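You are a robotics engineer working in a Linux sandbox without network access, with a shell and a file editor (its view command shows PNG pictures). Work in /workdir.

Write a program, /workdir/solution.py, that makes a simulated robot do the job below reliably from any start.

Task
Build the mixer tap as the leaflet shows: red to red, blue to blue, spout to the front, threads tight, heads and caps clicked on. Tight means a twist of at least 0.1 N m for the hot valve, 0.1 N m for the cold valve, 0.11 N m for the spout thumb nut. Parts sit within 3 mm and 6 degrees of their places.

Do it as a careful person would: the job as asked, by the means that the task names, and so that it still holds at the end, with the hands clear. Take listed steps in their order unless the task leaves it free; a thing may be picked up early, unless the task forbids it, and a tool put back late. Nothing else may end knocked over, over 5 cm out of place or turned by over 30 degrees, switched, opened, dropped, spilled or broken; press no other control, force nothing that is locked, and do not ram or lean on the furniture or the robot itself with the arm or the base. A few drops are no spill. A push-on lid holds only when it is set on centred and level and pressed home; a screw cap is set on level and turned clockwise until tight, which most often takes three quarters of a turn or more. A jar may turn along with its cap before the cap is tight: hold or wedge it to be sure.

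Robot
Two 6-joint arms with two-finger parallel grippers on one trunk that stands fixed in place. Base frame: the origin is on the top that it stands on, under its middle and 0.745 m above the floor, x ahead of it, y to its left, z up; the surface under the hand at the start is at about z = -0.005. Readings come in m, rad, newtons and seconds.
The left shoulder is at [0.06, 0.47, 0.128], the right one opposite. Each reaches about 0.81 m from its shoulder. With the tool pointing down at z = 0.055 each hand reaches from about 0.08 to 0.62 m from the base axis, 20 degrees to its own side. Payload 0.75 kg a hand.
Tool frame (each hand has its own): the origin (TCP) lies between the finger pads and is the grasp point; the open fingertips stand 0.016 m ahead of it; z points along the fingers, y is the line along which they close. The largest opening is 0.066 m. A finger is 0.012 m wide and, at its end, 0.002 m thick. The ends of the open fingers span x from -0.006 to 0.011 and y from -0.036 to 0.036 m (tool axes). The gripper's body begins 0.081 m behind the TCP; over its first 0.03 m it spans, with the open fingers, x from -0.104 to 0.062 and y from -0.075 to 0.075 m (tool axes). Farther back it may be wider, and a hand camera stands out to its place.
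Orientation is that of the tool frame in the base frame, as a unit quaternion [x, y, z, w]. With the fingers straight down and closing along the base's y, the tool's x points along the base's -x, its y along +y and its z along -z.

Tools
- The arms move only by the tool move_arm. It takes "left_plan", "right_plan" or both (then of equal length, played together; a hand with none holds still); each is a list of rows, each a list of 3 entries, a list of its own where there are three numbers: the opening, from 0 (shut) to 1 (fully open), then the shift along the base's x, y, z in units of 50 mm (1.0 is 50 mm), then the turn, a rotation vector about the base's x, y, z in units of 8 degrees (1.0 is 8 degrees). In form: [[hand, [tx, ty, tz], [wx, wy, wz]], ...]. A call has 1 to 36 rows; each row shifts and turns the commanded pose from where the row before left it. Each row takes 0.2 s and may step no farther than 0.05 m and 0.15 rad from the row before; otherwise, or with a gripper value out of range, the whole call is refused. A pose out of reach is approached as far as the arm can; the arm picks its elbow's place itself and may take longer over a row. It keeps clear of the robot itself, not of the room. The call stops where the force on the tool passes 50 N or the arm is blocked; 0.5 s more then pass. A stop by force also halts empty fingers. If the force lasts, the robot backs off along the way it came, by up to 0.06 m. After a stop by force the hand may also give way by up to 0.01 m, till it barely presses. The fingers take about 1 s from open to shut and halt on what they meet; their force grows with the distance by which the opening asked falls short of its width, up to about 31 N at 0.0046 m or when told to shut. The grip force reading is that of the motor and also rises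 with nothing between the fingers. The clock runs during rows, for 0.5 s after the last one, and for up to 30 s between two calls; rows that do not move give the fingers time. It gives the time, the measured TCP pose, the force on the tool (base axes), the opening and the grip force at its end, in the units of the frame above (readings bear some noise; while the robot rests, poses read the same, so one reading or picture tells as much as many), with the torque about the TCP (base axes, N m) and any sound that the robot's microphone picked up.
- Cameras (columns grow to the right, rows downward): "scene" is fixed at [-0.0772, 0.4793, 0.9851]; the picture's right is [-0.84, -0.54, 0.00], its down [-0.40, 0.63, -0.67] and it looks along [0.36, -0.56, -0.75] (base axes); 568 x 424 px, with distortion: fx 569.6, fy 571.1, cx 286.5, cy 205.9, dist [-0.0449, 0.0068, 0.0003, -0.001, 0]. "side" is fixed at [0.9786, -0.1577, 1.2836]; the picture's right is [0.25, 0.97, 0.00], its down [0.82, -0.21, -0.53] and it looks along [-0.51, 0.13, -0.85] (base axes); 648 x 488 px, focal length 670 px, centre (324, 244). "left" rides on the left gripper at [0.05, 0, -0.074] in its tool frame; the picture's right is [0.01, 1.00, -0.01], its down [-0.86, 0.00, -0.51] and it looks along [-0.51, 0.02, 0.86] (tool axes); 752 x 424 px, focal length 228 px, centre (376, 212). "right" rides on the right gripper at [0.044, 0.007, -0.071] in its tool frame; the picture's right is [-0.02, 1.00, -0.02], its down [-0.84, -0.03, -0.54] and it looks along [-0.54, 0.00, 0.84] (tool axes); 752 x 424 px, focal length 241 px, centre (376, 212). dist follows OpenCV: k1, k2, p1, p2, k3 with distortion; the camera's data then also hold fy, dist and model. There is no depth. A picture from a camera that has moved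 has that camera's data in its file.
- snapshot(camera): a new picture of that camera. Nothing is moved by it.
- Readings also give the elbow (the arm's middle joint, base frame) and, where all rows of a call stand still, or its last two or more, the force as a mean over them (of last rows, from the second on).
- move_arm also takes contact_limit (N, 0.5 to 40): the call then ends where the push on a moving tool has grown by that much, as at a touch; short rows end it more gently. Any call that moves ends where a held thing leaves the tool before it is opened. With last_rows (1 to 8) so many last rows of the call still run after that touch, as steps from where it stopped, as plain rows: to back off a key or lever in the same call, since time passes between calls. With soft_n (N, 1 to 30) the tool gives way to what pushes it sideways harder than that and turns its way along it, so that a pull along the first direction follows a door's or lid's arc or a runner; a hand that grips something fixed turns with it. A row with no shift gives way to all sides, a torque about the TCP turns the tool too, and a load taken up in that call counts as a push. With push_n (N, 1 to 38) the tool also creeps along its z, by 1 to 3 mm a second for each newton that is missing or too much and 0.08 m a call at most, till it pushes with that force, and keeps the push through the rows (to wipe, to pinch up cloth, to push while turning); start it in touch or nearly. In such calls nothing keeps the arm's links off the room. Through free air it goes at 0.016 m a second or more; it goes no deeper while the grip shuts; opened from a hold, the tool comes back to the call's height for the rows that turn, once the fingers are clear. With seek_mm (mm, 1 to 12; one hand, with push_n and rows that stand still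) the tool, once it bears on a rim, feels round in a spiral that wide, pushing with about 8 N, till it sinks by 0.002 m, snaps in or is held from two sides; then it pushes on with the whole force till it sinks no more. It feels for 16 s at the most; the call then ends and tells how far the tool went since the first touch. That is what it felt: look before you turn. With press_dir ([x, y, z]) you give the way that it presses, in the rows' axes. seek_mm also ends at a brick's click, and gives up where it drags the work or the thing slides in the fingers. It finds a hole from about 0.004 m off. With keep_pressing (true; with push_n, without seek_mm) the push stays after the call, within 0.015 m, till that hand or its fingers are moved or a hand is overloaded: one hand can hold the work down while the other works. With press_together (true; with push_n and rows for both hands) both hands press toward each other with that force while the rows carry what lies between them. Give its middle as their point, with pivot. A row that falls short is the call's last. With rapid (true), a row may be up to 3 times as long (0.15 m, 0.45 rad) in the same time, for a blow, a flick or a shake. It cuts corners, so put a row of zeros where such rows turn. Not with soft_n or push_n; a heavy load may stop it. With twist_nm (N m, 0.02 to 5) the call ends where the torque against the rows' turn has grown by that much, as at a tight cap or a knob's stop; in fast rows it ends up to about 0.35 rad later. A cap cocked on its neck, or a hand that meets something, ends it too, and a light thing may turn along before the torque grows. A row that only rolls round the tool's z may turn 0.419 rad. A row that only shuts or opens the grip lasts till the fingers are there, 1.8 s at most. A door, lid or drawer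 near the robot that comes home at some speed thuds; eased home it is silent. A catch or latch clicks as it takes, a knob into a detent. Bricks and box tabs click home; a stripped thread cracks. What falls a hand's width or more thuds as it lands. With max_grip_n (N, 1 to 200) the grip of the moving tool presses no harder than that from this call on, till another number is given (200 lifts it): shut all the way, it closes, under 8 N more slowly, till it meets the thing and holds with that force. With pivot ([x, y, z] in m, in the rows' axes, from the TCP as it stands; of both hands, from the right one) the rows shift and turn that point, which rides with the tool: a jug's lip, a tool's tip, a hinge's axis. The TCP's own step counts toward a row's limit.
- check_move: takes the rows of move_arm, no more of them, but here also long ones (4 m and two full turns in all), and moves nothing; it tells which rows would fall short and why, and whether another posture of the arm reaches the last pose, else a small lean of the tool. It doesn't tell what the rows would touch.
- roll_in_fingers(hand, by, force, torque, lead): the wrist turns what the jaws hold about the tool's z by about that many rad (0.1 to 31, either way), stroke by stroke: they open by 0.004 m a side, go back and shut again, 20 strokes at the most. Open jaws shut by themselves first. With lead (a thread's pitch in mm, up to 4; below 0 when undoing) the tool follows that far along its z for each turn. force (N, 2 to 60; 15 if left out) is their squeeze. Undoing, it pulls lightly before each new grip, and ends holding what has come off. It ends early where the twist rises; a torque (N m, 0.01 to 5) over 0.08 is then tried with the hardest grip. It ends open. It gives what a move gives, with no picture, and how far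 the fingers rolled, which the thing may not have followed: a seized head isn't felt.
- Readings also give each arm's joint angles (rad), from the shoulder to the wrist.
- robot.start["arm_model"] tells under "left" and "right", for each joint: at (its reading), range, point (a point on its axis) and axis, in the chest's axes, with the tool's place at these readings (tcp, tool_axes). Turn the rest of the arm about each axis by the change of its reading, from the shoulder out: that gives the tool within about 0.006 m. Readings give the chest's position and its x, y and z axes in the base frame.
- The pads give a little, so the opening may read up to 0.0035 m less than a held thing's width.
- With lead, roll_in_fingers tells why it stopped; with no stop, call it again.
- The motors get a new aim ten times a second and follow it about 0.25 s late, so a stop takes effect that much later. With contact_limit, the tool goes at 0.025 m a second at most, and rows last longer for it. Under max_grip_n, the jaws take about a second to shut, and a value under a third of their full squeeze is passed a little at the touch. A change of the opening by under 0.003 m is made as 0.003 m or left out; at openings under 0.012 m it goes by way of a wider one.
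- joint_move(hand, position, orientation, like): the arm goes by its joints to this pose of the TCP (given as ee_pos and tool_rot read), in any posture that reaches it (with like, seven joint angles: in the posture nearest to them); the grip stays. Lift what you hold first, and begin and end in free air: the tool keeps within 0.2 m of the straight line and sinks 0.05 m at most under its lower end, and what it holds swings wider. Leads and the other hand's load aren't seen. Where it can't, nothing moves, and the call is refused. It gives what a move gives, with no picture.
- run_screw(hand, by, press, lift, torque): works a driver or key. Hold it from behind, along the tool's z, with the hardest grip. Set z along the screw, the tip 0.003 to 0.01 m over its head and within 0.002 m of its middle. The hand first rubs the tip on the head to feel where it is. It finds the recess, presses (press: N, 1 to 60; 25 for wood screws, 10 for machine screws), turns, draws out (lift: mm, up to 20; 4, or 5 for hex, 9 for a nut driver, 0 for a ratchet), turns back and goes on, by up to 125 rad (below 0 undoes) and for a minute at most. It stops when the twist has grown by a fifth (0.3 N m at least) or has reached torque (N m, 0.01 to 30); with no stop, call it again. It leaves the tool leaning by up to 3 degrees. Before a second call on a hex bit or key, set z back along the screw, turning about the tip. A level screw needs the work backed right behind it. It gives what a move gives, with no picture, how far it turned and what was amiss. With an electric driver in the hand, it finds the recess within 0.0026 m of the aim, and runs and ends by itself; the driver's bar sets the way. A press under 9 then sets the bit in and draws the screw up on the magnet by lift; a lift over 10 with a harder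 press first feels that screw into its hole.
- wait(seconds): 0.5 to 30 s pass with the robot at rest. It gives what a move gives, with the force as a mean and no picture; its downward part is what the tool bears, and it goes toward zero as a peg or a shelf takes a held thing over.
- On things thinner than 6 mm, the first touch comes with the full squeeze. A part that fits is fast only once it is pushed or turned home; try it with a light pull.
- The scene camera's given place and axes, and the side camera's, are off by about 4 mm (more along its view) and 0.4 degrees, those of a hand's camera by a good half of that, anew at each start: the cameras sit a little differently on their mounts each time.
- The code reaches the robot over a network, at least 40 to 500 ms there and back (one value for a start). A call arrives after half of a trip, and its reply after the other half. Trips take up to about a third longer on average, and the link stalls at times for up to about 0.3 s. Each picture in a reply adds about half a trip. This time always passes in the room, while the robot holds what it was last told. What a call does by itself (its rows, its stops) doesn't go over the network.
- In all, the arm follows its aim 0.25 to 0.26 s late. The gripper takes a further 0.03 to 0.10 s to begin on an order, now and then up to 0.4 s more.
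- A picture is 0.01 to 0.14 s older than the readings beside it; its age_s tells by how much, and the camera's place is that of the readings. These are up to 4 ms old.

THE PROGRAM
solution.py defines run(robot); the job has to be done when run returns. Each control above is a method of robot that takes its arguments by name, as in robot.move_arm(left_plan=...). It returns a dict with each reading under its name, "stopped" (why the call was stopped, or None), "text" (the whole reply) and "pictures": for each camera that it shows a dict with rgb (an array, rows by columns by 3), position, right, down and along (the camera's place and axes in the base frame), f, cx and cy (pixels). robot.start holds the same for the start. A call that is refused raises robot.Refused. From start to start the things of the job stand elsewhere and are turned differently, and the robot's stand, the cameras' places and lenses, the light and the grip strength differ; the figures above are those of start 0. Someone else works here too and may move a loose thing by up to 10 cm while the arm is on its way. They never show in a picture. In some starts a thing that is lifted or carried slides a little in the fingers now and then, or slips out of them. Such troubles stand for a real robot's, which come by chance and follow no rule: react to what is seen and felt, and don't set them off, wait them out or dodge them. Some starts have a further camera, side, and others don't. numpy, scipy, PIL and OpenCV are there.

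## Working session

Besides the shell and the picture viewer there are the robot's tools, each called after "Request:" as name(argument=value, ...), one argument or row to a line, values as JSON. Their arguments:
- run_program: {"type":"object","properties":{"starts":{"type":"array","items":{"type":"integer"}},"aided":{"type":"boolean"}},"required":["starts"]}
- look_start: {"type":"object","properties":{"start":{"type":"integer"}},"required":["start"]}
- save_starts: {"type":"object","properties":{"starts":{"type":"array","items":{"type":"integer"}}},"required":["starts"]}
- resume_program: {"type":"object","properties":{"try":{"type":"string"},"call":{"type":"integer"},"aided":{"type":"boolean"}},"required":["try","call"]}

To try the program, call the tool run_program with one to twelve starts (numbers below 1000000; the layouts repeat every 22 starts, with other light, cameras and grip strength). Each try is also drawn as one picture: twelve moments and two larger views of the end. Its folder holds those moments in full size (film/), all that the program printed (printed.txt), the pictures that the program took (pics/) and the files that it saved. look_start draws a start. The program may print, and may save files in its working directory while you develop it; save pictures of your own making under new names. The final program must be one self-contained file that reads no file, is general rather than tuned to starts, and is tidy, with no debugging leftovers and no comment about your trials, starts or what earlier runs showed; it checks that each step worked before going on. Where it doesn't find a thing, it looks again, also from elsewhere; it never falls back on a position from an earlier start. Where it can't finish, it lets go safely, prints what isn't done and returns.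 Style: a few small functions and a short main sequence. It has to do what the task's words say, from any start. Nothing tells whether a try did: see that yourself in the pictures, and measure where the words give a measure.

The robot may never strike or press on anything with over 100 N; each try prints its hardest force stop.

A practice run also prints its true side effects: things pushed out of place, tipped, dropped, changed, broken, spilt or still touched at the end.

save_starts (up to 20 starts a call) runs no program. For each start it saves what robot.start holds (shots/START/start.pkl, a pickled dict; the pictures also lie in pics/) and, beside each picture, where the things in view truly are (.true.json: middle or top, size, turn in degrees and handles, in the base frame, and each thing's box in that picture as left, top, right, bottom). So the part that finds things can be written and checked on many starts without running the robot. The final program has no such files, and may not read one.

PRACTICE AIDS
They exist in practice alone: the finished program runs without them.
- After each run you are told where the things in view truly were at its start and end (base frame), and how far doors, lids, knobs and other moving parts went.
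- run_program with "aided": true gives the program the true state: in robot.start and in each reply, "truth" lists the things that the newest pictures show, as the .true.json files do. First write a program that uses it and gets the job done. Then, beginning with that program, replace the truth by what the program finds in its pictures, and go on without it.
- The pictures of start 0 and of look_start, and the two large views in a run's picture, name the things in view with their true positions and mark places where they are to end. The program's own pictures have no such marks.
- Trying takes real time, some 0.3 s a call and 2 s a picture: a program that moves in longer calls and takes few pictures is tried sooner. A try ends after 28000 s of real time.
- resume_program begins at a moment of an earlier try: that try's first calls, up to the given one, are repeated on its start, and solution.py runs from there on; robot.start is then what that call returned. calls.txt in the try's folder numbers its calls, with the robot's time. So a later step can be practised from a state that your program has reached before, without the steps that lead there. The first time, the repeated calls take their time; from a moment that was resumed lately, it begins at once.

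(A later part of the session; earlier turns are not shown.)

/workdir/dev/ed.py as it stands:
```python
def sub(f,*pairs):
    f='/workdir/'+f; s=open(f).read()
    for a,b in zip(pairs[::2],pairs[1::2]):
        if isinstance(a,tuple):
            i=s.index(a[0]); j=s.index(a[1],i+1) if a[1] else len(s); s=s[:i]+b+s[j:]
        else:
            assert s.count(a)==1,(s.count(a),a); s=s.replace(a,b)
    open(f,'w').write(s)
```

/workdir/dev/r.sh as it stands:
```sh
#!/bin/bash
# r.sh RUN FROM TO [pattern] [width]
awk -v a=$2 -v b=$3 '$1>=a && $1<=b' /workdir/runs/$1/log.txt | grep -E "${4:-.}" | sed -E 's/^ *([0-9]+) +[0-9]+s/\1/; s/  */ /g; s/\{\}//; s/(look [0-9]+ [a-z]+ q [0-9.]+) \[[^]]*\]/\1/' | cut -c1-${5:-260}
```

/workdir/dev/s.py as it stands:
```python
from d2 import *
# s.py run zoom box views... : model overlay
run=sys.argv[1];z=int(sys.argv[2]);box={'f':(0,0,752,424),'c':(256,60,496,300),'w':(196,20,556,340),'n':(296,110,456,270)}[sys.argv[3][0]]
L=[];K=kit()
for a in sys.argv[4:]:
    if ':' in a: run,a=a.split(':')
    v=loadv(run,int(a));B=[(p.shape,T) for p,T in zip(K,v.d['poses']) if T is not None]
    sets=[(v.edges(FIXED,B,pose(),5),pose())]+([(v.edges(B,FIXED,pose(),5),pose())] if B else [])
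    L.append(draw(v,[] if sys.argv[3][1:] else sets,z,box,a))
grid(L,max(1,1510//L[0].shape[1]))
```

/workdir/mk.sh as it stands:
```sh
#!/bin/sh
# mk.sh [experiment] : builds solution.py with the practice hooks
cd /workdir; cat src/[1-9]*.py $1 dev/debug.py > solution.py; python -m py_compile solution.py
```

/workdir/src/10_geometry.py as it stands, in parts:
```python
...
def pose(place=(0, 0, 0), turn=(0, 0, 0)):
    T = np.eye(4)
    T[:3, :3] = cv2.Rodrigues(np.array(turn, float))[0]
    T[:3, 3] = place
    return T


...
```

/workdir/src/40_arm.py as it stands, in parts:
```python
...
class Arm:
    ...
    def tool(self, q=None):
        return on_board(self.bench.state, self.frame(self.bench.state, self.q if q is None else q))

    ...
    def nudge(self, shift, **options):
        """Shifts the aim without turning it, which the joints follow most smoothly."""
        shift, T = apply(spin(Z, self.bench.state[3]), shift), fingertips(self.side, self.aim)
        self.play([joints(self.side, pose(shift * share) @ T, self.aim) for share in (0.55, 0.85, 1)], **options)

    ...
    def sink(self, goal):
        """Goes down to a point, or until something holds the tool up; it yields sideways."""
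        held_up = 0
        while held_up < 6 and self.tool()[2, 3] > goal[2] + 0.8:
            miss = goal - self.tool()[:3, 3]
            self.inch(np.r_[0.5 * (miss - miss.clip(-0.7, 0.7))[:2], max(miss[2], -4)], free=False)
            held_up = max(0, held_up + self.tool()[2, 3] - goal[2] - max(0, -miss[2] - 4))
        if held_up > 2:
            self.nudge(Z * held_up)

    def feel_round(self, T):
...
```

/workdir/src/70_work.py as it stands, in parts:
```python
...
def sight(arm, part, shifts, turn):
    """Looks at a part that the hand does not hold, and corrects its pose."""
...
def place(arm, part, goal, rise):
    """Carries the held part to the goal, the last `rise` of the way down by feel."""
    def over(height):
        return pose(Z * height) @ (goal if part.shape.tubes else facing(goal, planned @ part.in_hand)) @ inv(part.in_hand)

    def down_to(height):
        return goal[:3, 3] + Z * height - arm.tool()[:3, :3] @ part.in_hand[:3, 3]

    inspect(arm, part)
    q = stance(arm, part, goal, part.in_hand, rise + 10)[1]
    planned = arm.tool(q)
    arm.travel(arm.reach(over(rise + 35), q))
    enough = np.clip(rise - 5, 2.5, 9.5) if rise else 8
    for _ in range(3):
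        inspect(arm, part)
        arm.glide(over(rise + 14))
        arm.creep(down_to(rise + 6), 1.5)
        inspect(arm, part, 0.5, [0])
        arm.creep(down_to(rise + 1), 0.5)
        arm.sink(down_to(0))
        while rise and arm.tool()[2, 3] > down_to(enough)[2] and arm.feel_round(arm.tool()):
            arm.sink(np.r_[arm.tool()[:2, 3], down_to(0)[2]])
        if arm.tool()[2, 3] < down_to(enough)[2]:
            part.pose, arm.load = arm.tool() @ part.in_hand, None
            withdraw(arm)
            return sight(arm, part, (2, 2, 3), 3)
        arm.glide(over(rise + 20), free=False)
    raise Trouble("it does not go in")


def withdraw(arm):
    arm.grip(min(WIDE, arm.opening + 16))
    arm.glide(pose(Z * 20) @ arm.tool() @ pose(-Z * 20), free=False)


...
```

```bash
cd /workdir/dev && python - <<'E'
from ed import sub
sub('src/40_arm.py',"""        if held_up > 2:
            self.nudge(Z * held_up)
""","")
E
./r.sh 044_start19 905 1060 "look|sight|grip|inspect|TRUE|!|PRESS" 150; grep -h "sight.*cap" ../runs/04[34]*/log.txt | grep -E "\[-?[0-9]\.[0-9] " | sed -E 's/.*sight \[[^ ]+ [^ ]+ ([^ ]+).*-> \[[^ ]+ [^ ]+ ([^ ]+) lean ([^ ]+).* q ([^ ]+) (...).*/\1>\2 L\3 q\4 \5;/' | tr '\n' ' '
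```

```text
907 look 101 right q 0.69 tool [-103. -19.7 58.7]
907 sight [-100.5 -32.1 -0.9 lean 0.0 to 108] -> [-100.9 -33.0 -0.7 lean 0.0 to 0] q 0.74 hot cap
909 look 102 right q 0.87 tool [-101.2 -31.3 26.5]
909 sight [-100.9 -33.0 -0.7 lean 0.0 to 0] -> [-100.8 -32.9 -0.3 lean 0.0 to 0] q 0.64 hot cap
915 grip 0.0 {'max_grip_n': 200} -> 20.8 32.6 tool [-101.5 -33.8 6.2] scale 1.023
917 look 103 right q 0.78 tool [-101.2 -33.9 48.9]
917 inspect [2.9 -0.0 -5.8 lean 20.1 to 179] -> [1.8 -0.1 -4.9 lean 20.0 to 179] q 0.85 0.92 open 20.8 at [-101.2 -34.0 43.6 lean 0.7 to 82]
922 look 104 right q 0.69 tool [ 0.6 90.5 196. ]
922 inspect [1.8 -0.1 -4.9 lean 20.0 to 179] -> [1.2 0.0 -4.5 lean 20.0 to 179] q 0.84 0.85 open 20.7 at [1.0 90.5 191.3 lean 0.4 to -122]
925 look 105 right q 0.67 tool [ -0.2 89.1 164.9]
925 inspect [1.2 0.0 -4.5 lean 20.0 to 179] -> [1.2 -0.0 -4.8 lean 20.0 to 179] q 0.67 0.63 open 20.7 at [0.2 89.1 159.9 lean 0.5 to 64]
969 look 106 right q 0.68 tool [ -0.7 89.3 183.4]
969 inspect [1.2 -0.0 -4.8 lean 20.0 to 179] -> [1.1 -0.1 -4.3 lean 20.0 to 179] q 0.80 0.80 open 20.7 at [-0.2 89.4 178.9 lean 0.4 to -118]
975 look 107 right q 0.66 tool [ -0.8 89.8 161.8]
975 inspect [1.1 -0.1 -4.3 lean 20.0 to 179] -> [1.1 0.0 -4.6 lean 20.0 to 179] q 0.66 0.68 open 20.7 at [-0.3 89.7 157.1 lean 0.6 to 73]
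999 grip 36.7  -> 36.7 0.1 tool [ -0.8 87.9 156.2] scale 1.023
1001 look 108 right q 0.69 tool [ -9.9 88.8 198.5]
1001 sight [0.7 89.1 150.7 lean 0.4 to -156] -> [0.1 89.5 157.9 lean 0.3 to 167] q 0.88 hot cap
1001 TRUE hot cap [ 0.5 89.5 157.4] foot 150.0 tilt 1 yaw 97
1007 look 109 left q 0.74 tool [ 2. 86.8 214.5]
1007 sight [0.1 89.5 157.9 lean 0.3 to 167] -> [-1.4 91.6 157.3 lean 0.3 to 164] q 0.75 hot cap
1009 look 110 left q 0.78 tool [ 2. 89.2 181.2]
1009 sight [-1.4 91.6 157.3 lean 0.3 to 164] -> [-1.4 91.7 156.8 lean 0.3 to 164] q 0.67 hot cap
1014 grip 0.0 {'max_grip_n': 200} -> 20.7 33.1 tool [ -0.2 89. 161. ] scale 1.023
1016 look 111 left q 0.73 tool [ -1.2 90.6 208.8]
1016 inspect [-2.9 -0.0 -4.2 lean 0.5 to 166] -> [-1.4 0.1 -10.8 lean 1.2 to 175] q 0.43 0.83 open 20.7 at [-1.7 91.8 198.0 lean 1.5 to 127]
1019 look 112 left q 0.72 tool [ -0.5 88.7 201.1]
1019 inspect [-1.4 0.1 -10.8 lean 1.2 to 175] -> [-1.3 0.1 -11.0 lean 1.2 to 175] q 0.83 0.84 open 20.7 at [-0.8 90.2 190.2 lean 0.1 to -92]
1023 look 113 left q 0.68 tool [ -0.2 87.2 170.8]
1023 inspect [-1.3 0.1 -11.0 lean 1.2 to 175] -> [-1.4 0.1 -11.0 lean 1.2 to 175] q 0.68 0.83 open 20.7 at [-0.5 88.9 159.8 lean 0.3 to -78]
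1031 grip 36.7  -> 36.7 0.1 tool [ -0. 88.7 161.6] scale 1.023
1033 look 114 left q 0.71 tool [ -0.3 89.6 204.5]
1033 sight [-0.4 90.4 150.7 lean 0.4 to -64] -> [-0.3 90.9 152.6 lean 0.6 to -134] q 0.87 hot cap
1033 TRUE hot cap [ 0.5 89.5 157.4] foot 150.0 tilt 1 yaw 83
1036 look 115 left q 0.79 tool [ -0.1 89.7 191.9]
1038 look 116 left q 0.77 tool [ -0.3 89.7 171.8]
1048 ! move_arm ['heard: snap']
1049 PRESS hot cap 0.2 F 12 snap
1055 look 117 right q 0.71 tool [-80.8 44.2 61.5]
1055 sight [-73.7 43.7 -1.0 lean 0.0 to 115] -> [-73.7 42.7 -0.5 lean 0.0 to 0] q 0.69 cold cap
1057 look 118 right q 0.71 tool [-74.4 42.2 27.8]
1057 sight [-73.7 42.7 -0.5 lean 0.0 to 0] -> [-73.5 43.0 -0.0 lean 0.0 to 0] q 0.70 cold cap
149.9>152.2 L0.6 q0.81 hot; 151.0>153.8 L0.9 q0.81 col; 150.6>151.5 L0.5 q0.75 hot; 151.3>154.5 L2.1 q0.81 col; 150.6>152.1 L0.7 q0.80 hot; 151.9>154.5 L1.3 q0.81 col; 151.8>152.3 L0.5 q0.70 hot; 150.7>154.6 L0.0 q0.80 col; 151.5>156.3 L1.1 q0.80 hot; 156.3>156.3 L1.1 q0.77 hot; 156.3>156.2 L1.1 q0.73 hot; 156.2>155.3 L1.8 q0.83 hot; 151.4>153.5 L0.6 q0.74 col; 150.2>152.3 L0.8 q0.84 hot; 149.4>152.0 L0.6 q0.80 col; 149.9>151.5 L0.3 q0.81 hot; 150.4>153.6 L0.9 q0.77 col; 150.9>155.3 L0.7 q0.83 hot; 150.7>151.9 L1.8 q0.74 col; 150.7>157.9 L0.3 q0.88 hot; 157.9>157.3 L0.3 q0.75 hot; 157.3>156.8 L0.3 q0.67 hot; 150.7>152.6 L0.6 q0.87 hot; 150.5>154.8 L1.3 q0.80 col; 149.6>150.5 L1.1 q0.67 hot; 150.6>152.0 L0.7 q0.83 col; 
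```

```bash
cd /workdir/dev && python - <<'E'
from ed import sub
sub('src/70_work.py',"""            part.pose, arm.load = arm.tool() @ part.in_hand, None
            withdraw(arm)
            return sight(arm, part, (2, 2, 3), 3)
""","""            return let_go(arm, part)
""",
"def withdraw(arm):",'''def let_go(arm, part):
    part.pose, arm.load = arm.tool() @ part.in_hand, None
    height = part.pose[2, 3]
    withdraw(arm)
    sight(arm, part, (2, 2, 3), 3)
    part.pose[2, 3] = min(part.pose[2, 3], height)


def withdraw(arm):''')
E
cd ..; ./mk.sh
```

```text
(no output)
```

Request:
run_program(
  starts=[20,22,24,25,26,27],
  aided=true,
)

```text
start 20: the program ran to its end; ended at 1603 s after 1075 calls; force stops 0; side effects: none; picture: runs/045_start20/film.png
truly, at the start (base frame, m): valve seal middle [0.265, 0.044, 0.017], turned -103.0 degrees; valve shroud middle [0.352, 0.142, 0.018], turned -58.0 degrees; valve seal middle [0.276, -0.165, 0.017], turned 112.0 degrees; valve shroud middle [0.356, -0.259, 0.018], turned -132.0 degrees; spout bearing middle [0.337, -0.331, 0.017], turned 76.0 degrees; swivel spout middle [0.479, -0.055, 0.038], turned 4.0 degrees; hot valve middle [0.285, 0.171, 0.019], turned 108.0 degrees; hot tap head middle [0.452, -0.252, 0.023], turned -166.0 degrees; hot index cap middle [0.27, -0.038, 0.014], turned 139.0 degrees; cold valve middle [0.266, -0.33, 0.019], turned 29.0 degrees; cold tap head middle [0.448, 0.109, 0.023], turned 84.0 degrees; cold index cap middle [0.276, -0.084, 0.014], turned 73.0 degrees; spout thumb nut middle [0.397, -0.323, 0.016], turned -63.0 degrees; mixer body middle [0.374, -0.055, 0.084], turned -87.0 degrees; mixer tap board middle [0.374, -0.055, 0.018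], turned -87.0 degrees; mixer tap leaflet middle [0.641, -0.089, 0.126], turned -88.0 degrees
truly, at the end (base frame, m): valve seal middle [0.37, 0.038, 0.106], turned -74.0 degrees; valve shroud middle [0.369, 0.039, 0.121], turned -73.0 degrees; valve seal middle [0.38, -0.149, 0.106], turned 166.0 degrees; valve shroud middle [0.379, -0.15, 0.121], turned -117.0 degrees; spout bearing middle [0.337, -0.331, 0.017], turned 76.0 degrees; swivel spout middle [0.48, -0.055, 0.038], turned 4.0 degrees; hot valve middle [0.37, 0.038, 0.124], turned 21.0 degrees; hot tap head middle [0.37, 0.038, 0.15], turned 73.0 degrees; hot index cap middle [0.27, -0.038, 0.014], turned 139.0 degrees; cold valve middle [0.379, -0.149, 0.124], turned 158.0 degrees; cold tap head middle [0.549, 0.002, 0.01], turned 90.0 degrees; cold index cap middle [0.276, -0.084, 0.014], turned 73.0 degrees; spout thumb nut middle [0.397, -0.323, 0.016], turned -63.0 degrees
cold head: it left the fingers
cold head: it is nowhere to be seen
cold head: it is nowhere to be seen
cold head: it is nowhere to be seen
cold head: it is nowhere to be seen
cold head: it is nowhere to be seen
cold head: it is nowhere to be seen
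cold head: it is nowhere to be seen
Not done: cold head, hot cap, cold cap, bearing, spout, thumb nut

start 22: the program ran to its end; ended at 1190 s after 673 calls; force stops 1, the hardest at 50 N; side effects: none; picture: runs/045_start22/film.png
truly, at the start (base frame, m): valve seal middle [0.202, 0.02, 0.017], turned 78.0 degrees; valve shroud middle [0.384, -0.225, 0.018], turned 87.0 degrees; valve seal middle [0.224, -0.183, 0.017], turned 91.0 degrees; valve shroud middle [0.298, -0.272, 0.018], turned 48.0 degrees; spout bearing middle [0.292, -0.342, 0.018], turned -91.0 degrees; swivel spout middle [0.417, -0.065, 0.038], turned 6.0 degrees; hot valve middle [0.463, 0.143, 0.017], turned 42.0 degrees; hot tap head middle [0.372, 0.099, 0.024], turned -82.0 degrees; hot index cap middle [0.216, -0.134, 0.015], turned 103.0 degrees; cold valve middle [0.451, -0.405, 0.008], turned -81.0 degrees; cold tap head middle [0.262, 0.097, 0.024], turned 21.0 degrees; cold index cap middle [0.208, -0.036, 0.015], turned 125.0 degrees; spout thumb nut middle [0.436, -0.337, 0.016], turned 59.0 degrees; mixer body middle [0.315, -0.071, 0.084], turned -84.0 degrees; mixer tap board middle [0.315, -0.071, 0.018], turned -84.0 degrees; mixer tap leaflet middle [0.587, -0.045, 0.128], turned -85.0 degrees
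truly, at the end (base frame, m): valve seal middle [0.305, 0.02, 0.105], turned 96.0 degrees; valve shroud middle [0.385, -0.225, 0.018], turned 87.0 degrees; valve seal middle [0.325, -0.162, 0.105], turned 154.0 degrees; valve shroud middle [0.298, -0.273, 0.018], turned 48.0 degrees; spout bearing middle [0.292, -0.342, 0.018], turned -91.0 degrees; swivel spout middle [0.417, -0.065, 0.038], turned 6.0 degrees; hot valve middle [0.463, 0.143, 0.017], turned 42.0 degrees; hot tap head middle [0.372, 0.098, 0.024], turned -82.0 degrees; hot index cap middle [0.216, -0.134, 0.015], turned 103.0 degrees; cold valve middle [0.451, -0.405, 0.008], turned -81.0 degrees; cold tap head middle [0.262, 0.097, 0.024], turned 21.0 degrees; cold index cap middle [0.208, -0.036, 0.015], turned 125.0 degrees; spout thumb nut middle [0.436, -0.337, 0.016], turned 59.0 degrees
hot seal: stopped in row 2 (right hand): the force on the tool passed its limit at 50 N (the readings are from after the stop); the commanded pose is now the measured one
hot valve: it is nowhere to be seen
hot valve: it is nowhere to be seen
hot valve: it is nowhere to be seen
hot valve: it is not where it should be
hot valve: it is not where it should be
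hot valve: it is nowhere to be seen
hot valve: it is not where it should be
hot valve: it is nowhere to be seen
Not done: hot valve, cold valve, hot shroud, cold shroud, hot head, cold head, hot cap, cold cap, bearing, spout, thumb nut

start 24: the program ran to its end; ended at 2018 s after 1527 calls; force stops 0; side effects: none; picture: runs/045_start24/film.png
truly, at the start (base frame, m): valve seal middle [0.228, 0.097, 0.023], turned 66.0 degrees; valve shroud middle [0.419, 0.101, 0.024], turned 39.0 degrees; valve seal middle [0.207, -0.11, 0.023], turned -78.0 degrees; valve shroud middle [0.278, -0.177, 0.024], turned -121.0 degrees; spout bearing middle [0.243, -0.282, 0.023], turned 87.0 degrees; swivel spout middle [0.424, -0.032, 0.044], turned -5.0 degrees; hot valve middle [0.216, 0.234, 0.025], turned 170.0 degrees; hot tap head middle [0.358, -0.209, 0.029], turned 30.0 degrees; hot index cap middle [0.235, 0.022, 0.02], turned 21.0 degrees; cold valve middle [0.196, -0.247, 0.025], turned -31.0 degrees; cold tap head middle [0.297, 0.149, 0.029], turned 113.0 degrees; cold index cap middle [0.214, -0.039, 0.02], turned 107.0 degrees; spout thumb nut middle [0.34, -0.295, 0.022], turned -11.0 degrees; mixer body middle [0.321, -0.017, 0.09], turned -96.0 degrees; mixer tap board middle [0.321, -0.017, 0.024], turned -96.0 degrees; mixer tap leaflet middle [0.586, -0.06, 0.132], turned -95.0 degrees
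truly, at the end (base frame, m): valve seal middle [0.329, 0.074, 0.112], turned 14.0 degrees; valve shroud middle [0.329, 0.075, 0.126], turned 9.0 degrees; valve seal middle [0.31, -0.111, 0.112], turned -18.0 degrees; valve shroud middle [0.31, -0.111, 0.126], turned 0.0 degrees; spout bearing middle [0.32, -0.019, 0.107], turned 88.0 degrees; swivel spout middle [0.248, -0.013, 0.142], turned -95.0 degrees; hot valve middle [0.329, 0.074, 0.13], turned -8.0 degrees; hot tap head middle [0.329, 0.074, 0.155], turned -136.0 degrees; hot index cap middle [0.329, 0.074, 0.174], turned 67.0 degrees; cold valve middle [0.31, -0.111, 0.13], turned -128.0 degrees; cold tap head middle [0.31, -0.111, 0.155], turned -140.0 degrees; cold index cap middle [0.31, -0.111, 0.174], turned 63.0 degrees; spout thumb nut middle [0.32, -0.019, 0.161], turned 128.0 degrees
The tap is built.

start 25: the program ran to its end; ended at 2497 s after 1882 calls; force stops 0; side effects: none; picture: runs/045_start25/film.png
truly, at the start (base frame, m): valve seal middle [0.244, 0.022, 0.019], turned -88.0 degrees; valve shroud middle [0.316, 0.125, 0.019], turned -26.0 degrees; valve seal middle [0.223, -0.168, 0.019], turned 69.0 degrees; valve shroud middle [0.296, -0.271, 0.019], turned 9.0 degrees; spout bearing middle [0.254, -0.328, 0.019], turned -81.0 degrees; swivel spout middle [0.424, -0.099, 0.038], turned -6.0 degrees; hot valve middle [0.21, 0.14, 0.013], turned 119.0 degrees; hot tap head middle [0.407, -0.255, 0.024], turned -116.0 degrees; hot index cap middle [0.237, -0.058, 0.016], turned -166.0 degrees; cold valve middle [0.448, -0.343, 0.018], turned -20.0 degrees; cold tap head middle [0.438, 0.055, 0.024], turned -123.0 degrees; cold index cap middle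 [0.225, -0.124, 0.016], turned 28.0 degrees; spout thumb nut middle [0.259, -0.398, 0.006], turned -123.0 degrees; mixer body middle [0.329, -0.084, 0.081], turned -96.0 degrees; mixer tap board middle [0.329, -0.084, 0.019], turned -96.0 degrees
truly, at the end (base frame, m): valve seal middle [0.338, 0.001, 0.101], turned 176.0 degrees; valve shroud middle [0.337, 0.002, 0.115], turned -84.0 degrees; valve seal middle [0.319, -0.17, 0.101], turned 0.0 degrees; valve shroud middle [0.319, -0.17, 0.115], turned 9.0 degrees; spout bearing middle [0.329, -0.085, 0.097], turned -66.0 degrees; swivel spout middle [0.261, -0.075, 0.128], turned -99.0 degrees; hot valve middle [0.338, 0.001, 0.117], turned 75.0 degrees; hot tap head middle [0.338, 0.001, 0.141], turned 152.0 degrees; hot index cap middle [0.338, 0.001, 0.159], turned 83.0 degrees; cold valve middle [0.318, -0.17, 0.117], turned -59.0 degrees; cold tap head middle [0.318, -0.17, 0.141], turned -3.0 degrees; cold index cap middle [0.318, -0.17, 0.159], turned -44.0 degrees; spout thumb nut middle [0.328, -0.085, 0.146], turned 125.0 degrees
hot valve: it is not on its thread
hot valve: it is not on its thread
cold valve: it is not where it should be
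hot cap: it does not go in
hot cap: it does not go in
The tap is built.

start 26: the program ran to its end; ended at 2428 s after 1454 calls; force stops 0; side effects: none; picture: runs/045_start26/film.png
truly, at the start (base frame, m): valve seal middle [0.216, 0.036, 0.013], turned -85.0 degrees; valve shroud middle [0.289, 0.111, 0.014], turned 132.0 degrees; valve seal middle [0.229, -0.158, 0.013], turned 80.0 degrees; valve shroud middle [0.316, -0.254, 0.014], turned 98.0 degrees; spout bearing middle [0.289, -0.312, 0.013], turned 84.0 degrees; swivel spout middle [0.417, -0.053, 0.033], turned 4.0 degrees; hot valve middle [0.181, 0.172, 0.015], turned 145.0 degrees; hot tap head middle [0.375, 0.126, 0.019], turned -84.0 degrees; hot index cap middle [0.222, -0.081, 0.011], turned 12.0 degrees; cold valve middle [0.407, -0.384, 0.004], turned -100.0 degrees; cold tap head middle [0.419, -0.202, 0.019], turned 12.0 degrees; cold index cap middle [0.214, -0.029, 0.011], turned -88.0 degrees; spout thumb nut middle [0.291, -0.388, 0.0], turned -151.0 degrees; mixer body middle [0.32, -0.055, 0.076], turned -86.0 degrees; mixer tap board middle [0.32, -0.055, 0.014], turned -86.0 degrees
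truly, at the end (base frame, m): valve seal middle [0.313, 0.033, 0.097], turned -29.0 degrees; valve shroud middle [0.313, 0.034, 0.11], turned -18.0 degrees; valve seal middle [0.325, -0.141, 0.097], turned 2.0 degrees; valve shroud middle [0.325, -0.142, 0.11], turned 144.0 degrees; spout bearing middle [0.319, -0.055, 0.092], turned 116.0 degrees; swivel spout middle [0.251, -0.059, 0.125], turned -86.0 degrees; hot valve middle [0.313, 0.033, 0.113], turned 172.0 degrees; hot tap head middle [0.313, 0.033, 0.137], turned 112.0 degrees; hot index cap middle [0.313, 0.033, 0.155], turned 25.0 degrees; cold valve middle [0.324, -0.142, 0.113], turned -28.0 degrees; cold tap head middle [0.324, -0.142, 0.137], turned 13.0 degrees; cold index cap middle [0.324, -0.142, 0.155], turned -118.0 degrees; spout thumb nut middle [0.319, -0.054, 0.143], turned -68.0 degrees
hot head: it is not where it should be
The tap is built.

start 27: the program ran to its end; ended at 2254 s after 1734 calls; force stops 0; side effects: none; picture: runs/045_start27/film.png
truly, at the start (base frame, m): valve seal middle [0.244, 0.048, 0.021], turned -101.0 degrees; valve shroud middle [0.365, 0.117, 0.022], turned -178.0 degrees; valve seal middle [0.248, -0.145, 0.021], turned -97.0 degrees; valve shroud middle [0.303, -0.197, 0.022], turned -98.0 degrees; spout bearing middle [0.299, -0.303, 0.021], turned -107.0 degrees; swivel spout middle [0.439, -0.05, 0.041], turned 1.0 degrees; hot valve middle [0.291, 0.113, 0.023], turned 11.0 degrees; hot tap head middle [0.418, 0.15, 0.027], turned 61.0 degrees; hot index cap middle [0.266, -0.013, 0.018], turned -164.0 degrees; cold valve middle [0.445, -0.398, 0.012], turned 98.0 degrees; cold tap head middle [0.425, -0.206,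 0.027], turned -119.0 degrees; cold index cap middle [0.246, -0.08, 0.018], turned -11.0 degrees; spout thumb nut middle [0.377, -0.291, 0.02], turned 49.0 degrees; mixer body middle [0.342, -0.047, 0.084], turned -89.0 degrees; mixer tap board middle [0.342, -0.047, 0.022], turned -89.0 degrees; mixer tap leaflet middle [0.599, -0.007, 0.132], turned -89.0 degrees
truly, at the end (base frame, m): valve seal middle [0.339, 0.04, 0.104], turned 120.0 degrees; valve shroud middle [0.339, 0.04, 0.118], turned 33.0 degrees; valve seal middle [0.09, -0.163, 0.001], turned -175.0 degrees; valve shroud middle [0.342, -0.135, 0.118], turned 128.0 degrees; spout bearing middle [0.341, -0.047, 0.1], turned -77.0 degrees; swivel spout middle [0.273, -0.048, 0.132], turned -89.0 degrees; hot valve middle [0.339, 0.04, 0.121], turned -75.0 degrees; hot tap head middle [0.339, 0.04, 0.144], turned 48.0 degrees; hot index cap middle [0.339, 0.04, 0.162], turned 16.0 degrees; cold valve middle [0.342, -0.134, 0.121], turned 81.0 degrees; cold tap head middle [0.342, -0.134, 0.144], turned -73.0 degrees; cold index cap middle [0.342, -0.134, 0.162], turned -72.0 degrees; spout thumb nut middle [0.341, -0.047, 0.15], turned 108.0 degrees
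cold seal: it is not where it should be
cold seal: it is not where it should be
cold seal: it is not where it should be
cold seal: it is not where it should be
The tap is built.
```

```bash
cd /workdir/dev && ./r.sh 045_start20 700 900 "PLAN|sight|inspect|grip|TRUE|SAY|IDENT|!" 170 | tail -22; echo; ./r.sh 045_start22 0 460 "valve|SAY|!" 170; ./r.sh 045_start20 780 860 look 60 | tr '\n' ';'; python s.py 045_start22 1 fx 1 3 4 5
```

```text
732 grip 64.4  -> 64.4 0.1 tool [ 0.7 91. 142.6] scale 1.038
734 sight [1.1 90.2 135.1 lean 0.2 to -88] -> [0.4 90.0 135.7 lean 0.5 to -25] q 0.82 hot head
734 TRUE hot head [ -0.1 90.2 151.9] foot 136.0 tilt 1 yaw 160
756 ! move_arm ['heard: snap']
757 PLAN cold head [80.5 153.6 -1.0 lean 0.0 to 38] cost 7.5 left hand [-14.0 0.0 -1.6 lean 50.0 to 0] q [-0.6 0.5 1.9 1.7 -0.5 -1.1] to [0.0 -90.0 127.0 lean 0.0 to 0] 1
761 sight [80.5 153.6 -1.0 lean 0.0 to 38] -> [79.8 156.4 0.9 lean 0.0 to 0] q 0.51 cold head
763 sight [79.8 156.4 0.9 lean 0.0 to 0] -> [79.0 157.5 1.1 lean 0.0 to 0] q 0.56 cold head
771 grip 0.0 {'max_grip_n': 200} -> 48.7 29.8 tool [ 80. 150.4 10.8] scale 1.038
773 inspect [-12.1 0.1 -0.9 lean 49.3 to -1] -> [-13.0 0.0 -0.8 lean 49.3 to -1] q 0.61 0.66 open 48.7 at [77.2 157.0 41.0 lean 0.0 to 78]
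775 ! move_arm ['stopped in row 14 (left hand): the held thing left the tool; the commanded pose is now the measured one']
778 inspect [-13.0 0.0 -0.8 lean 49.3 to -1] -> [-13.0 0.0 -0.8 lean 49.3 to -1] q 0.61 0.66 open 0.0 at [-1.6 -89.4 179.6 lean 0.3 to -4]
778 TRUE cold head [ 76.2 153.4 57. ] foot 41.2 tilt 0 yaw 171
778 SAY cold head: it left the fingers
781 grip 16.0  -> 15.9 0.1 tool [ 2.6 -96.3 190.4] scale 1.038
819 IDENT cold head 3 86 0.00 none 3s
819 TRUE cold head [169.4 46.8 4.3] foot -11.5 tilt 0 yaw 177
819 SAY cold head: it is nowhere to be seen
822 grip 66.0  -> 64.4 0.0 tool [ 134.5 -191.9 200.1] scale 1.038
860 IDENT cold head 3 86 0.00 none 3s
860 TRUE cold head [169.4 46.8 4.3] foot -11.5 tilt 0 yaw 177
860 SAY cold head: it is nowhere to be seen
863 grip 66.0  -> 64.4 0.0 tool [ 114.2 -183.3 197.3] scale 1.038

37 IDENT hot valve 16 72 0.00 none 19s
37 IDENT cold valve 16 72 0.63 [124.5 -327.2 8.4 lean 104.9 to -153] 26s
37 IDENT hot valve 16 72 0.00 none 9s
76 ! move_arm ['stops so far: 1, the hardest at 50 N', 'stopped in row 2 (right hand): the force on the tool passed its limit at 50 N (the readings are from after the sto
76 SAY hot seal: stopped in row 2 (right hand): the force on the tool passed its limit at 50 N (the readings are from after the stop); the commanded pose is now the measu
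77 ! joint_move ['stops so far: 1, the hardest at 50 N']
78 ! move_arm ['stops so far: 1, the hardest at 50 N']
79 ! move_arm ['stops so far: 1, the hardest at 50 N']
80 ! move_arm ['stops so far: 1, the hardest at 50 N']
81 ! move_arm ['stops so far: 1, the hardest at 50 N']
82 ! joint_move ['stops so far: 1, the hardest at 50 N']
83 ! joint_move ['stops so far: 1, the hardest at 50 N']
84 ! move_arm ['stops so far: 1, the hardest at 50 N']
85 ! joint_move ['stops so far: 1, the hardest at 50 N']
86 ! move_arm ['stops so far: 1, the hardest at 50 N']
88 ! joint_move ['stops so far: 1, the hardest at 50 N']
89 ! joint_move ['stops so far: 1, the hardest at 50 N']
90 ! move_arm ['stops so far: 1, the hardest at 50 N']
92 ! joint_move ['stops so far: 1, the hardest at 50 N']
93 ! joint_move ['stops so far: 1, the hardest at 50 N']
94 ! move_arm ['stops so far: 1, the hardest at 50 N']
96 ! joint_move ['stops so far: 1, the hardest at 50 N']
97 ! joint_move ['stops so far: 1, the hardest at 50 N']
98 ! move_arm ['stops so far: 1, the hardest at 50 N']
100 ! joint_move ['stops so far: 1, the hardest at 50 N']
101 ! move_arm ['stops so far: 1, the hardest at 50 N']
103 ! joint_move ['stops so far: 1, the hardest at 50 N']
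104 ! joint_move ['stops so far: 1, the hardest at 50 N']
105 ! move_arm ['stops so far: 1, the hardest at 50 N']
106 ! joint_move ['stops so far: 1, the hardest at 50 N']
107 ! move_arm ['stops so far: 1, the hardest at 50 N']
109 ! joint_move ['stops so far: 1, the hardest at 50 N']
110 ! move_arm ['stops so far: 1, the hardest at 50 N']
112 ! joint_move ['stops so far: 1, the hardest at 50 N']
113 ! move_arm ['stops so far: 1, the hardest at 50 N']
115 ! joint_move ['stops so far: 1, the hardest at 50 N']
116 ! move_arm ['stops so far: 1, the hardest at 50 N']
118 ! joint_move ['stops so far: 1, the hardest at 50 N']
119 ! move_arm ['stops so far: 1, the hardest at 50 N']
121 ! joint_move ['stops so far: 1, the hardest at 50 N']
122 ! joint_move ['stops so far: 1, the hardest at 50 N']
123 ! move_arm ['stops so far: 1, the hardest at 50 N']
124 ! joint_move ['stops so far: 1, the hardest at 50 N']
125 ! joint_move ['stops so far: 1, the hardest at 50 N']
126 ! move_arm ['stops so far: 1, the hardest at 50 N']
128 ! move_arm ['stops so far: 1, the hardest at 50 N']
130 ! move_arm ['stops so far: 1, the hardest at 50 N']
131 ! move_arm ['stops so far: 1, the hardest at 50 N']
132 ! move_arm ['stops so far: 1, the hardest at 50 N']
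133 ! move_arm ['stops so far: 1, the hardest at 50 N']
134 ! move_arm ['stops so far: 1, the hardest at 50 N']
135 ! move_arm ['stops so far: 1, the hardest at 50 N']
136 ! move_arm ['stops so far: 1, the hardest at 50 N']
138 ! move_arm ['stops so far: 1, the hardest at 50 N']
139 ! joint_move ['stops so far: 1, the hardest at 50 N']
140 ! move_arm ['stops so far: 1, the hardest at 50 N']
142 ! move_arm ['stops so far: 1, the hardest at 50 N']
143 ! move_arm ['stops so far: 1, the hardest at 50 N']
144 ! move_arm ['stops so far: 1, the hardest at 50 N']
145 ! move_arm ['stops so far: 1, the hardest at 50 N']
147 ! move_arm ['stops so far: 1, the hardest at 50 N']
148 ! move_arm ['stops so far: 1, the hardest at 50 N']
149 ! move_arm ['stops so far: 1, the hardest at 50 N']
150 ! move_arm ['stops so far: 1, the hardest at 50 N']
151 ! move_arm ['stops so far: 1, the hardest at 50 N']
152 ! move_arm ['stops so far: 1, the hardest at 50 N']
153 ! move_arm ['stops so far: 1, the hardest at 50 N']
154 ! move_arm ['stops so far: 1, the hardest at 50 N']
155 ! move_arm ['stops so far: 1, the hardest at 50 N']
156 ! move_arm ['stops so far: 1, the hardest at 50 N']
157 ! move_arm ['stops so far: 1, the hardest at 50 N']
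158 ! move_arm ['stops so far: 1, the hardest at 50 N']
159 ! move_arm ['stops so far: 1, the hardest at 50 N']
160 ! move_arm ['stops so far: 1, the hardest at 50 N']
161 ! move_arm ['stops so far: 1, the hardest at 50 N']
162 ! move_arm ['stops so far: 1, the hardest at 50 N']
163 ! move_arm ['stops so far: 1, the hardest at 50 N']
164 ! move_arm ['stops so far: 1, the hardest at 50 N']
166 ! move_arm ['stops so far: 1, the hardest at 50 N']
167 ! joint_move ['stops so far: 1, the hardest at 50 N']
168 ! move_arm ['stops so far: 1, the hardest at 50 N']
170 ! move_arm ['stops so far: 1, the hardest at 50 N']
172 ! move_arm ['stops so far: 1, the hardest at 50 N']
173 ! move_arm ['stops so far: 1, the hardest at 50 N']
174 ! move_arm ['stops so far: 1, the hardest at 50 N']
175 ! move_arm ['stops so far: 1, the hardest at 50 N']
176 ! move_arm ['stops so far: 1, the hardest at 50 N']
177 ! move_arm ['stops so far: 1, the hardest at 50 N']
178 ! move_arm ['stops so far: 1, the hardest at 50 N']
179 ! move_arm ['stops so far: 1, the hardest at 50 N']
180 ! joint_move ['stops so far: 1, the hardest at 50 N']
181 ! joint_move ['stops so far: 1, the hardest at 50 N']
182 ! move_arm ['stops so far: 1, the hardest at 50 N']
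184 ! move_arm ['stops so far: 1, the hardest at 50 N']
186 ! move_arm ['stops so far: 1, the hardest at 50 N']
187 ! move_arm ['stops so far: 1, the hardest at 50 N']
188 ! move_arm ['stops so far: 1, the hardest at 50 N']
189 ! move_arm ['stops so far: 1, the hardest at 50 N']
190 ! move_arm ['stops so far: 1, the hardest at 50 N']
191 ! move_arm ['stops so far: 1, the hardest at 50 N']
192 ! move_arm ['stops so far: 1, the hardest at 50 N']
193 ! joint_move ['stops so far: 1, the hardest at 50 N']
194 ! move_arm ['stops so far: 1, the hardest at 50 N']
196 ! move_arm ['stops so far: 1, the hardest at 50 N']
198 ! move_arm ['stops so far: 1, the hardest at 50 N']
199 ! move_arm ['stops so far: 1, the hardest at 50 N']
200 ! move_arm ['stops so far: 1, the hardest at 50 N']
201 ! move_arm ['stops so far: 1, the hardest at 50 N']
202 ! move_arm ['stops so far: 1, the hardest at 50 N']
203 ! move_arm ['stops so far: 1, the hardest at 50 N']
204 ! move_arm ['stops so far: 1, the hardest at 50 N']
205 ! move_arm ['stops so far: 1, the hardest at 50 N']
206 ! move_arm ['stops so far: 1, the hardest at 50 N']
207 ! move_arm ['stops so far: 1, the hardest at 50 N']
208 ! move_arm ['stops so far: 1, the hardest at 50 N']
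209 ! move_arm ['stops so far: 1, the hardest at 50 N']
210 ! move_arm ['stops so far: 1, the hardest at 50 N']
211 ! move_arm ['stops so far: 1, the hardest at 50 N']
212 ! joint_move ['stops so far: 1, the hardest at 50 N']
213 ! move_arm ['stops so far: 1, the hardest at 50 N']
214 ! joint_move ['stops so far: 1, the hardest at 50 N']
215 ! move_arm ['stops so far: 1, the hardest at 50 N']
217 ! move_arm ['stops so far: 1, the hardest at 50 N']
219 ! move_arm ['stops so far: 1, the hardest at 50 N']
220 ! move_arm ['stops so far: 1, the hardest at 50 N']
221 ! move_arm ['stops so far: 1, the hardest at 50 N']
222 ! move_arm ['stops so far: 1, the hardest at 50 N']
223 ! move_arm ['stops so far: 1, the hardest at 50 N']
224 ! move_arm ['stops so far: 1, the hardest at 50 N']
225 ! move_arm ['stops so far: 1, the hardest at 50 N']
226 ! move_arm ['stops so far: 1, the hardest at 50 N']
227 ! move_arm ['stops so far: 1, the hardest at 50 N']
228 ! move_arm ['stops so far: 1, the hardest at 50 N']
229 ! move_arm ['stops so far: 1, the hardest at 50 N']
230 ! move_arm ['stops so far: 1, the hardest at 50 N']
231 ! move_arm ['stops so far: 1, the hardest at 50 N']
232 ! move_arm ['stops so far: 1, the hardest at 50 N']
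233 ! move_arm ['stops so far: 1, the hardest at 50 N']
235 ! joint_move ['stops so far: 1, the hardest at 50 N']
236 ! joint_move ['stops so far: 1, the hardest at 50 N']
237 ! move_arm ['stops so far: 1, the hardest at 50 N']
239 ! move_arm ['stops so far: 1, the hardest at 50 N']
241 ! move_arm ['stops so far: 1, the hardest at 50 N']
242 ! move_arm ['stops so far: 1, the hardest at 50 N']
243 ! move_arm ['stops so far: 1, the hardest at 50 N']
244 ! move_arm ['stops so far: 1, the hardest at 50 N']
245 ! move_arm ['stops so far: 1, the hardest at 50 N']
246 ! move_arm ['stops so far: 1, the hardest at 50 N']
247 ! move_arm ['stops so far: 1, the hardest at 50 N']
249 ! move_arm ['stops so far: 1, the hardest at 50 N']
250 ! joint_move ['stops so far: 1, the hardest at 50 N']
251 ! move_arm ['stops so far: 1, the hardest at 50 N']
253 ! move_arm ['stops so far: 1, the hardest at 50 N']
254 ! move_arm ['stops so far: 1, the hardest at 50 N']
255 ! move_arm ['stops so far: 1, the hardest at 50 N']
256 ! move_arm ['stops so far: 1, the hardest at 50 N']
258 ! move_arm ['stops so far: 1, the hardest at 50 N']
259 ! move_arm ['stops so far: 1, the hardest at 50 N']
260 ! move_arm ['stops so far: 1, the hardest at 50 N']
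261 ! move_arm ['stops so far: 1, the hardest at 50 N']
262 ! move_arm ['stops so far: 1, the hardest at 50 N']
263 ! move_arm ['stops so far: 1, the hardest at 50 N']
264 ! move_arm ['stops so far: 1, the hardest at 50 N']
265 ! move_arm ['stops so far: 1, the hardest at 50 N']
267 ! move_arm ['stops so far: 1, the hardest at 50 N']
268 ! joint_move ['stops so far: 1, the hardest at 50 N']
269 ! move_arm ['stops so far: 1, the hardest at 50 N']
271 ! move_arm ['stops so far: 1, the hardest at 50 N']
273 ! move_arm ['stops so far: 1, the hardest at 50 N']
274 ! move_arm ['stops so far: 1, the hardest at 50 N']
275 ! move_arm ['stops so far: 1, the hardest at 50 N']
276 ! move_arm ['stops so far: 1, the hardest at 50 N']
277 ! move_arm ['stops so far: 1, the hardest at 50 N']
278 ! move_arm ['stops so far: 1, the hardest at 50 N']
279 ! move_arm ['stops so far: 1, the hardest at 50 N']
280 ! move_arm ['stops so far: 1, the hardest at 50 N']
281 ! move_arm ['stops so far: 1, the hardest at 50 N']
282 ! joint_move ['stops so far: 1, the hardest at 50 N']
283 ! joint_move ['stops so far: 1, the hardest at 50 N']
284 ! move_arm ['stops so far: 1, the hardest at 50 N']
286 ! move_arm ['stops so far: 1, the hardest at 50 N']
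288 ! move_arm ['stops so far: 1, the hardest at 50 N']
289 ! move_arm ['stops so far: 1, the hardest at 50 N']
290 ! move_arm ['stops so far: 1, the hardest at 50 N']
291 ! move_arm ['stops so far: 1, the hardest at 50 N']
292 ! move_arm ['stops so far: 1, the hardest at 50 N']
293 ! move_arm ['stops so far: 1, the hardest at 50 N']
294 ! move_arm ['stops so far: 1, the hardest at 50 N']
295 ! move_arm ['stops so far: 1, the hardest at 50 N']
296 ! move_arm ['stops so far: 1, the hardest at 50 N']
297 ! joint_move ['stops so far: 1, the hardest at 50 N']
298 ! move_arm ['stops so far: 1, the hardest at 50 N']
300 ! move_arm ['stops so far: 1, the hardest at 50 N']
302 ! move_arm ['stops so far: 1, the hardest at 50 N']
303 ! move_arm ['stops so far: 1, the hardest at 50 N']
304 ! move_arm ['stops so far: 1, the hardest at 50 N']
305 ! move_arm ['stops so far: 1, the hardest at 50 N']
306 ! move_arm ['stops so far: 1, the hardest at 50 N']
307 ! move_arm ['stops so far: 1, the hardest at 50 N']
308 ! move_arm ['stops so far: 1, the hardest at 50 N']
309 ! move_arm ['stops so far: 1, the hardest at 50 N']
310 ! move_arm ['stops so far: 1, the hardest at 50 N']
311 ! move_arm ['stops so far: 1, the hardest at 50 N']
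312 ! move_arm ['stops so far: 1, the hardest at 50 N']
313 ! move_arm ['stops so far: 1, the hardest at 50 N']
314 ! joint_move ['stops so far: 1, the hardest at 50 N']
315 ! move_arm ['stops so far: 1, the hardest at 50 N']
316 ! joint_move ['stops so far: 1, the hardest at 50 N']
317 ! move_arm ['stops so far: 1, the hardest at 50 N']
319 ! joint_move ['stops so far: 1, the hardest at 50 N']
320 ! move_arm ['stops so far: 1, the hardest at 50 N']
322 ! joint_move ['stops so far: 1, the hardest at 50 N']
323 ! joint_move ['stops so far: 1, the hardest at 50 N']
324 ! move_arm ['stops so far: 1, the hardest at 50 N']
326 ! joint_move ['stops so far: 1, the hardest at 50 N']
327 ! move_arm ['stops so far: 1, the hardest at 50 N']
329 ! joint_move ['stops so far: 1, the hardest at 50 N']
330 ! move_arm ['stops so far: 1, the hardest at 50 N']
332 ! joint_move ['stops so far: 1, the hardest at 50 N']
333 ! joint_move ['stops so far: 1, the hardest at 50 N']
334 ! move_arm ['stops so far: 1, the hardest at 50 N']
335 ! joint_move ['stops so far: 1, the hardest at 50 N']
336 ! move_arm ['stops so far: 1, the hardest at 50 N']
338 ! joint_move ['stops so far: 1, the hardest at 50 N']
339 ! joint_move ['stops so far: 1, the hardest at 50 N']
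340 ! move_arm ['stops so far: 1, the hardest at 50 N']
342 ! joint_move ['stops so far: 1, the hardest at 50 N']
343 ! joint_move ['stops so far: 1, the hardest at 50 N']
344 ! move_arm ['stops so far: 1, the hardest at 50 N']
346 ! joint_move ['stops so far: 1, the hardest at 50 N']
347 ! move_arm ['stops so far: 1, the hardest at 50 N']
349 ! joint_move ['stops so far: 1, the hardest at 50 N']
350 ! move_arm ['stops so far: 1, the hardest at 50 N']
351 IDENT hot valve 3 73 0.00 none 5s
351 TRUE hot valve [165.9 193.1 9.7] foot -20.2 tilt 62 yaw 126
351 SAY hot valve: it is nowhere to be seen
352 ! joint_move ['stops so far: 1, the hardest at 50 N']
353 ! move_arm ['stops so far: 1, the hardest at 50 N']
354 ! move_arm ['stops so far: 1, the hardest at 50 N']
355 ! move_arm ['stops so far: 1, the hardest at 50 N']
356 ! joint_move ['stops so far: 1, the hardest at 50 N']
357 ! joint_move ['stops so far: 1, the hardest at 50 N']
358 ! move_arm ['stops so far: 1, the hardest at 50 N']
359 ! joint_move ['stops so far: 1, the hardest at 50 N']
360 ! move_arm ['stops so far: 1, the hardest at 50 N']
362 ! joint_move ['stops so far: 1, the hardest at 50 N']
363 ! move_arm ['stops so far: 1, the hardest at 50 N']
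365 ! joint_move ['stops so far: 1, the hardest at 50 N']
366 ! move_arm ['stops so far: 1, the hardest at 50 N']
368 ! joint_move ['stops so far: 1, the hardest at 50 N']
369 ! joint_move ['stops so far: 1, the hardest at 50 N']
370 ! move_arm ['stops so far: 1, the hardest at 50 N']
372 ! joint_move ['stops so far: 1, the hardest at 50 N']
373 ! move_arm ['stops so far: 1, the hardest at 50 N']
375 ! joint_move ['stops so far: 1, the hardest at 50 N']
376 ! joint_move ['stops so far: 1, the hardest at 50 N']
377 ! move_arm ['stops so far: 1, the hardest at 50 N']
378 ! joint_move ['stops so far: 1, the hardest at 50 N']
379 ! move_arm ['stops so far: 1, the hardest at 50 N']
381 ! joint_move ['stops so far: 1, the hardest at 50 N']
382 ! move_arm ['stops so far: 1, the hardest at 50 N']
384 ! joint_move ['stops so far: 1, the hardest at 50 N']
385 ! joint_move ['stops so far: 1, the hardest at 50 N']
386 ! move_arm ['stops so far: 1, the hardest at 50 N']
388 ! joint_move ['stops so far: 1, the hardest at 50 N']
389 ! move_arm ['stops so far: 1, the hardest at 50 N']
391 ! joint_move ['stops so far: 1, the hardest at 50 N']
392 ! move_arm ['stops so far: 1, the hardest at 50 N']
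393 IDENT hot valve 3 73 0.00 none 6s
393 TRUE hot valve [165.9 193.1 9.7] foot -20.2 tilt 62 yaw 126
393 SAY hot valve: it is nowhere to be seen
394 ! joint_move ['stops so far: 1, the hardest at 50 N']
395 ! move_arm ['stops so far: 1, the hardest at 50 N']
396 ! move_arm ['stops so far: 1, the hardest at 50 N']
397 ! move_arm ['stops so far: 1, the hardest at 50 N']
398 ! joint_move ['stops so far: 1, the hardest at 50 N']
399 ! joint_move ['stops so far: 1, the hardest at 50 N']
400 ! move_arm ['stops so far: 1, the hardest at 50 N']
401 ! joint_move ['stops so far: 1, the hardest at 50 N']
402 ! move_arm ['stops so far: 1, the hardest at 50 N']
404 ! joint_move ['stops so far: 1, the hardest at 50 N']
405 ! joint_move ['stops so far: 1, the hardest at 50 N']
406 ! move_arm ['stops so far: 1, the hardest at 50 N']
408 ! joint_move ['stops so far: 1, the hardest at 50 N']
409 ! move_arm ['stops so far: 1, the hardest at 50 N']
411 ! joint_move ['stops so far: 1, the hardest at 50 N']
412 ! joint_move ['stops so far: 1, the hardest at 50 N']
413 ! move_arm ['stops so far: 1, the hardest at 50 N']
415 ! joint_move ['stops so far: 1, the hardest at 50 N']
416 ! move_arm ['stops so far: 1, the hardest at 50 N']
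418 ! joint_move ['stops so far: 1, the hardest at 50 N']
419 ! joint_move ['stops so far: 1, the hardest at 50 N']
420 ! move_arm ['stops so far: 1, the hardest at 50 N']
421 ! joint_move ['stops so far: 1, the hardest at 50 N']
422 ! move_arm ['stops so far: 1, the hardest at 50 N']
424 ! joint_move ['stops so far: 1, the hardest at 50 N']
425 ! move_arm ['stops so far: 1, the hardest at 50 N']
427 ! joint_move ['stops so far: 1, the hardest at 50 N']
428 ! move_arm ['stops so far: 1, the hardest at 50 N']
430 ! joint_move ['stops so far: 1, the hardest at 50 N']
431 ! move_arm ['stops so far: 1, the hardest at 50 N']
433 ! joint_move ['stops so far: 1, the hardest at 50 N']
434 ! move_arm ['stops so far: 1, the hardest at 50 N']
435 IDENT hot valve 3 73 0.00 none 5s
435 TRUE hot valve [165.9 193.1 9.7] foot -20.2 tilt 62 yaw 126
435 SAY hot valve: it is nowhere to be seen
436 ! joint_move ['stops so far: 1, the hardest at 50 N']
437 ! move_arm ['stops so far: 1, the hardest at 50 N']
438 ! move_arm ['stops so far: 1, the hardest at 50 N']
439 ! move_arm ['stops so far: 1, the hardest at 50 N']
440 ! joint_move ['stops so far: 1, the hardest at 50 N']
441 ! joint_move ['stops so far: 1, the hardest at 50 N']
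442 ! joint_move ['stops so far: 1, the hardest at 50 N']
443 ! move_arm ['stops so far: 1, the hardest at 50 N']
444 ! joint_move ['stops so far: 1, the hardest at 50 N']
445 ! move_arm ['stops so far: 1, the hardest at 50 N']
447 ! joint_move ['stops so far: 1, the hardest at 50 N']
448 ! move_arm ['stops so far: 1, the hardest at 50 N']
450 ! joint_move ['stops so far: 1, the hardest at 50 N']
451 ! move_arm ['stops so far: 1, the hardest at 50 N']
453 ! joint_move ['stops so far: 1, the hardest at 50 N']
454 ! joint_move ['stops so far: 1, the hardest at 50 N']
455 ! move_arm ['stops so far: 1, the hardest at 50 N']
457 ! joint_move ['stops so far: 1, the hardest at 50 N']
458 ! move_arm ['stops so far: 1, the hardest at 50 N']
460 ! joint_move ['stops so far: 1, the hardest at 50 N']
785 look 94 left q 0.76 tool [ 0.1 138.2 198.7];789 look 95 left q 0.82 tool [-127.1 209.1 204.1];792 look 96 left q 0.76 tool [-83.8 308.8 202.9];795 look 97 left q 0.78 tool [ 54.6 317.7 197.6];798 look 98 left q 0.82 tool [121.7 183.8 196.3];805 look 99 right q 0.73 tool [ -24.3 -122.2 202. ];809 look 100 right q 0.84 tool [-134.3 -203. 203.5];812 look 101 right q 0.78 tool [ -98.8 -320. 201.1];816 look 102 right q 0.81 tool [ 54.3 -279.3 197.6];819 look 103 right q 0.80 tool [ 135.5 -191.8 198.2];829 look 104 left q 0.75 tool [-17.5 123.8 197.5];832 look 105 left q 0.81 tool [-128.5 198.6 200.3];835 look 106 left q 0.81 tool [-89.1 286.3 202.1];839 look 107 left q 0.79 tool [ 45.7 285.7 197.6];842 look 108 left q 0.84 tool [139.6 196.5 196.9];848 look 109 right q 0.73 tool [ 0.6 -141.9 199.9];851 look 110 right q 0.88 tool [-142.4 -220.6 201.2];854 look 111 right q 0.78 tool [ -69.4 -305.2 199.9];857 look 112 right q 0.83 tool [ 74. -301.2 197.6];860 look 113 right q 0.78 tool [ 114.9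 -183.2 197.3];
```

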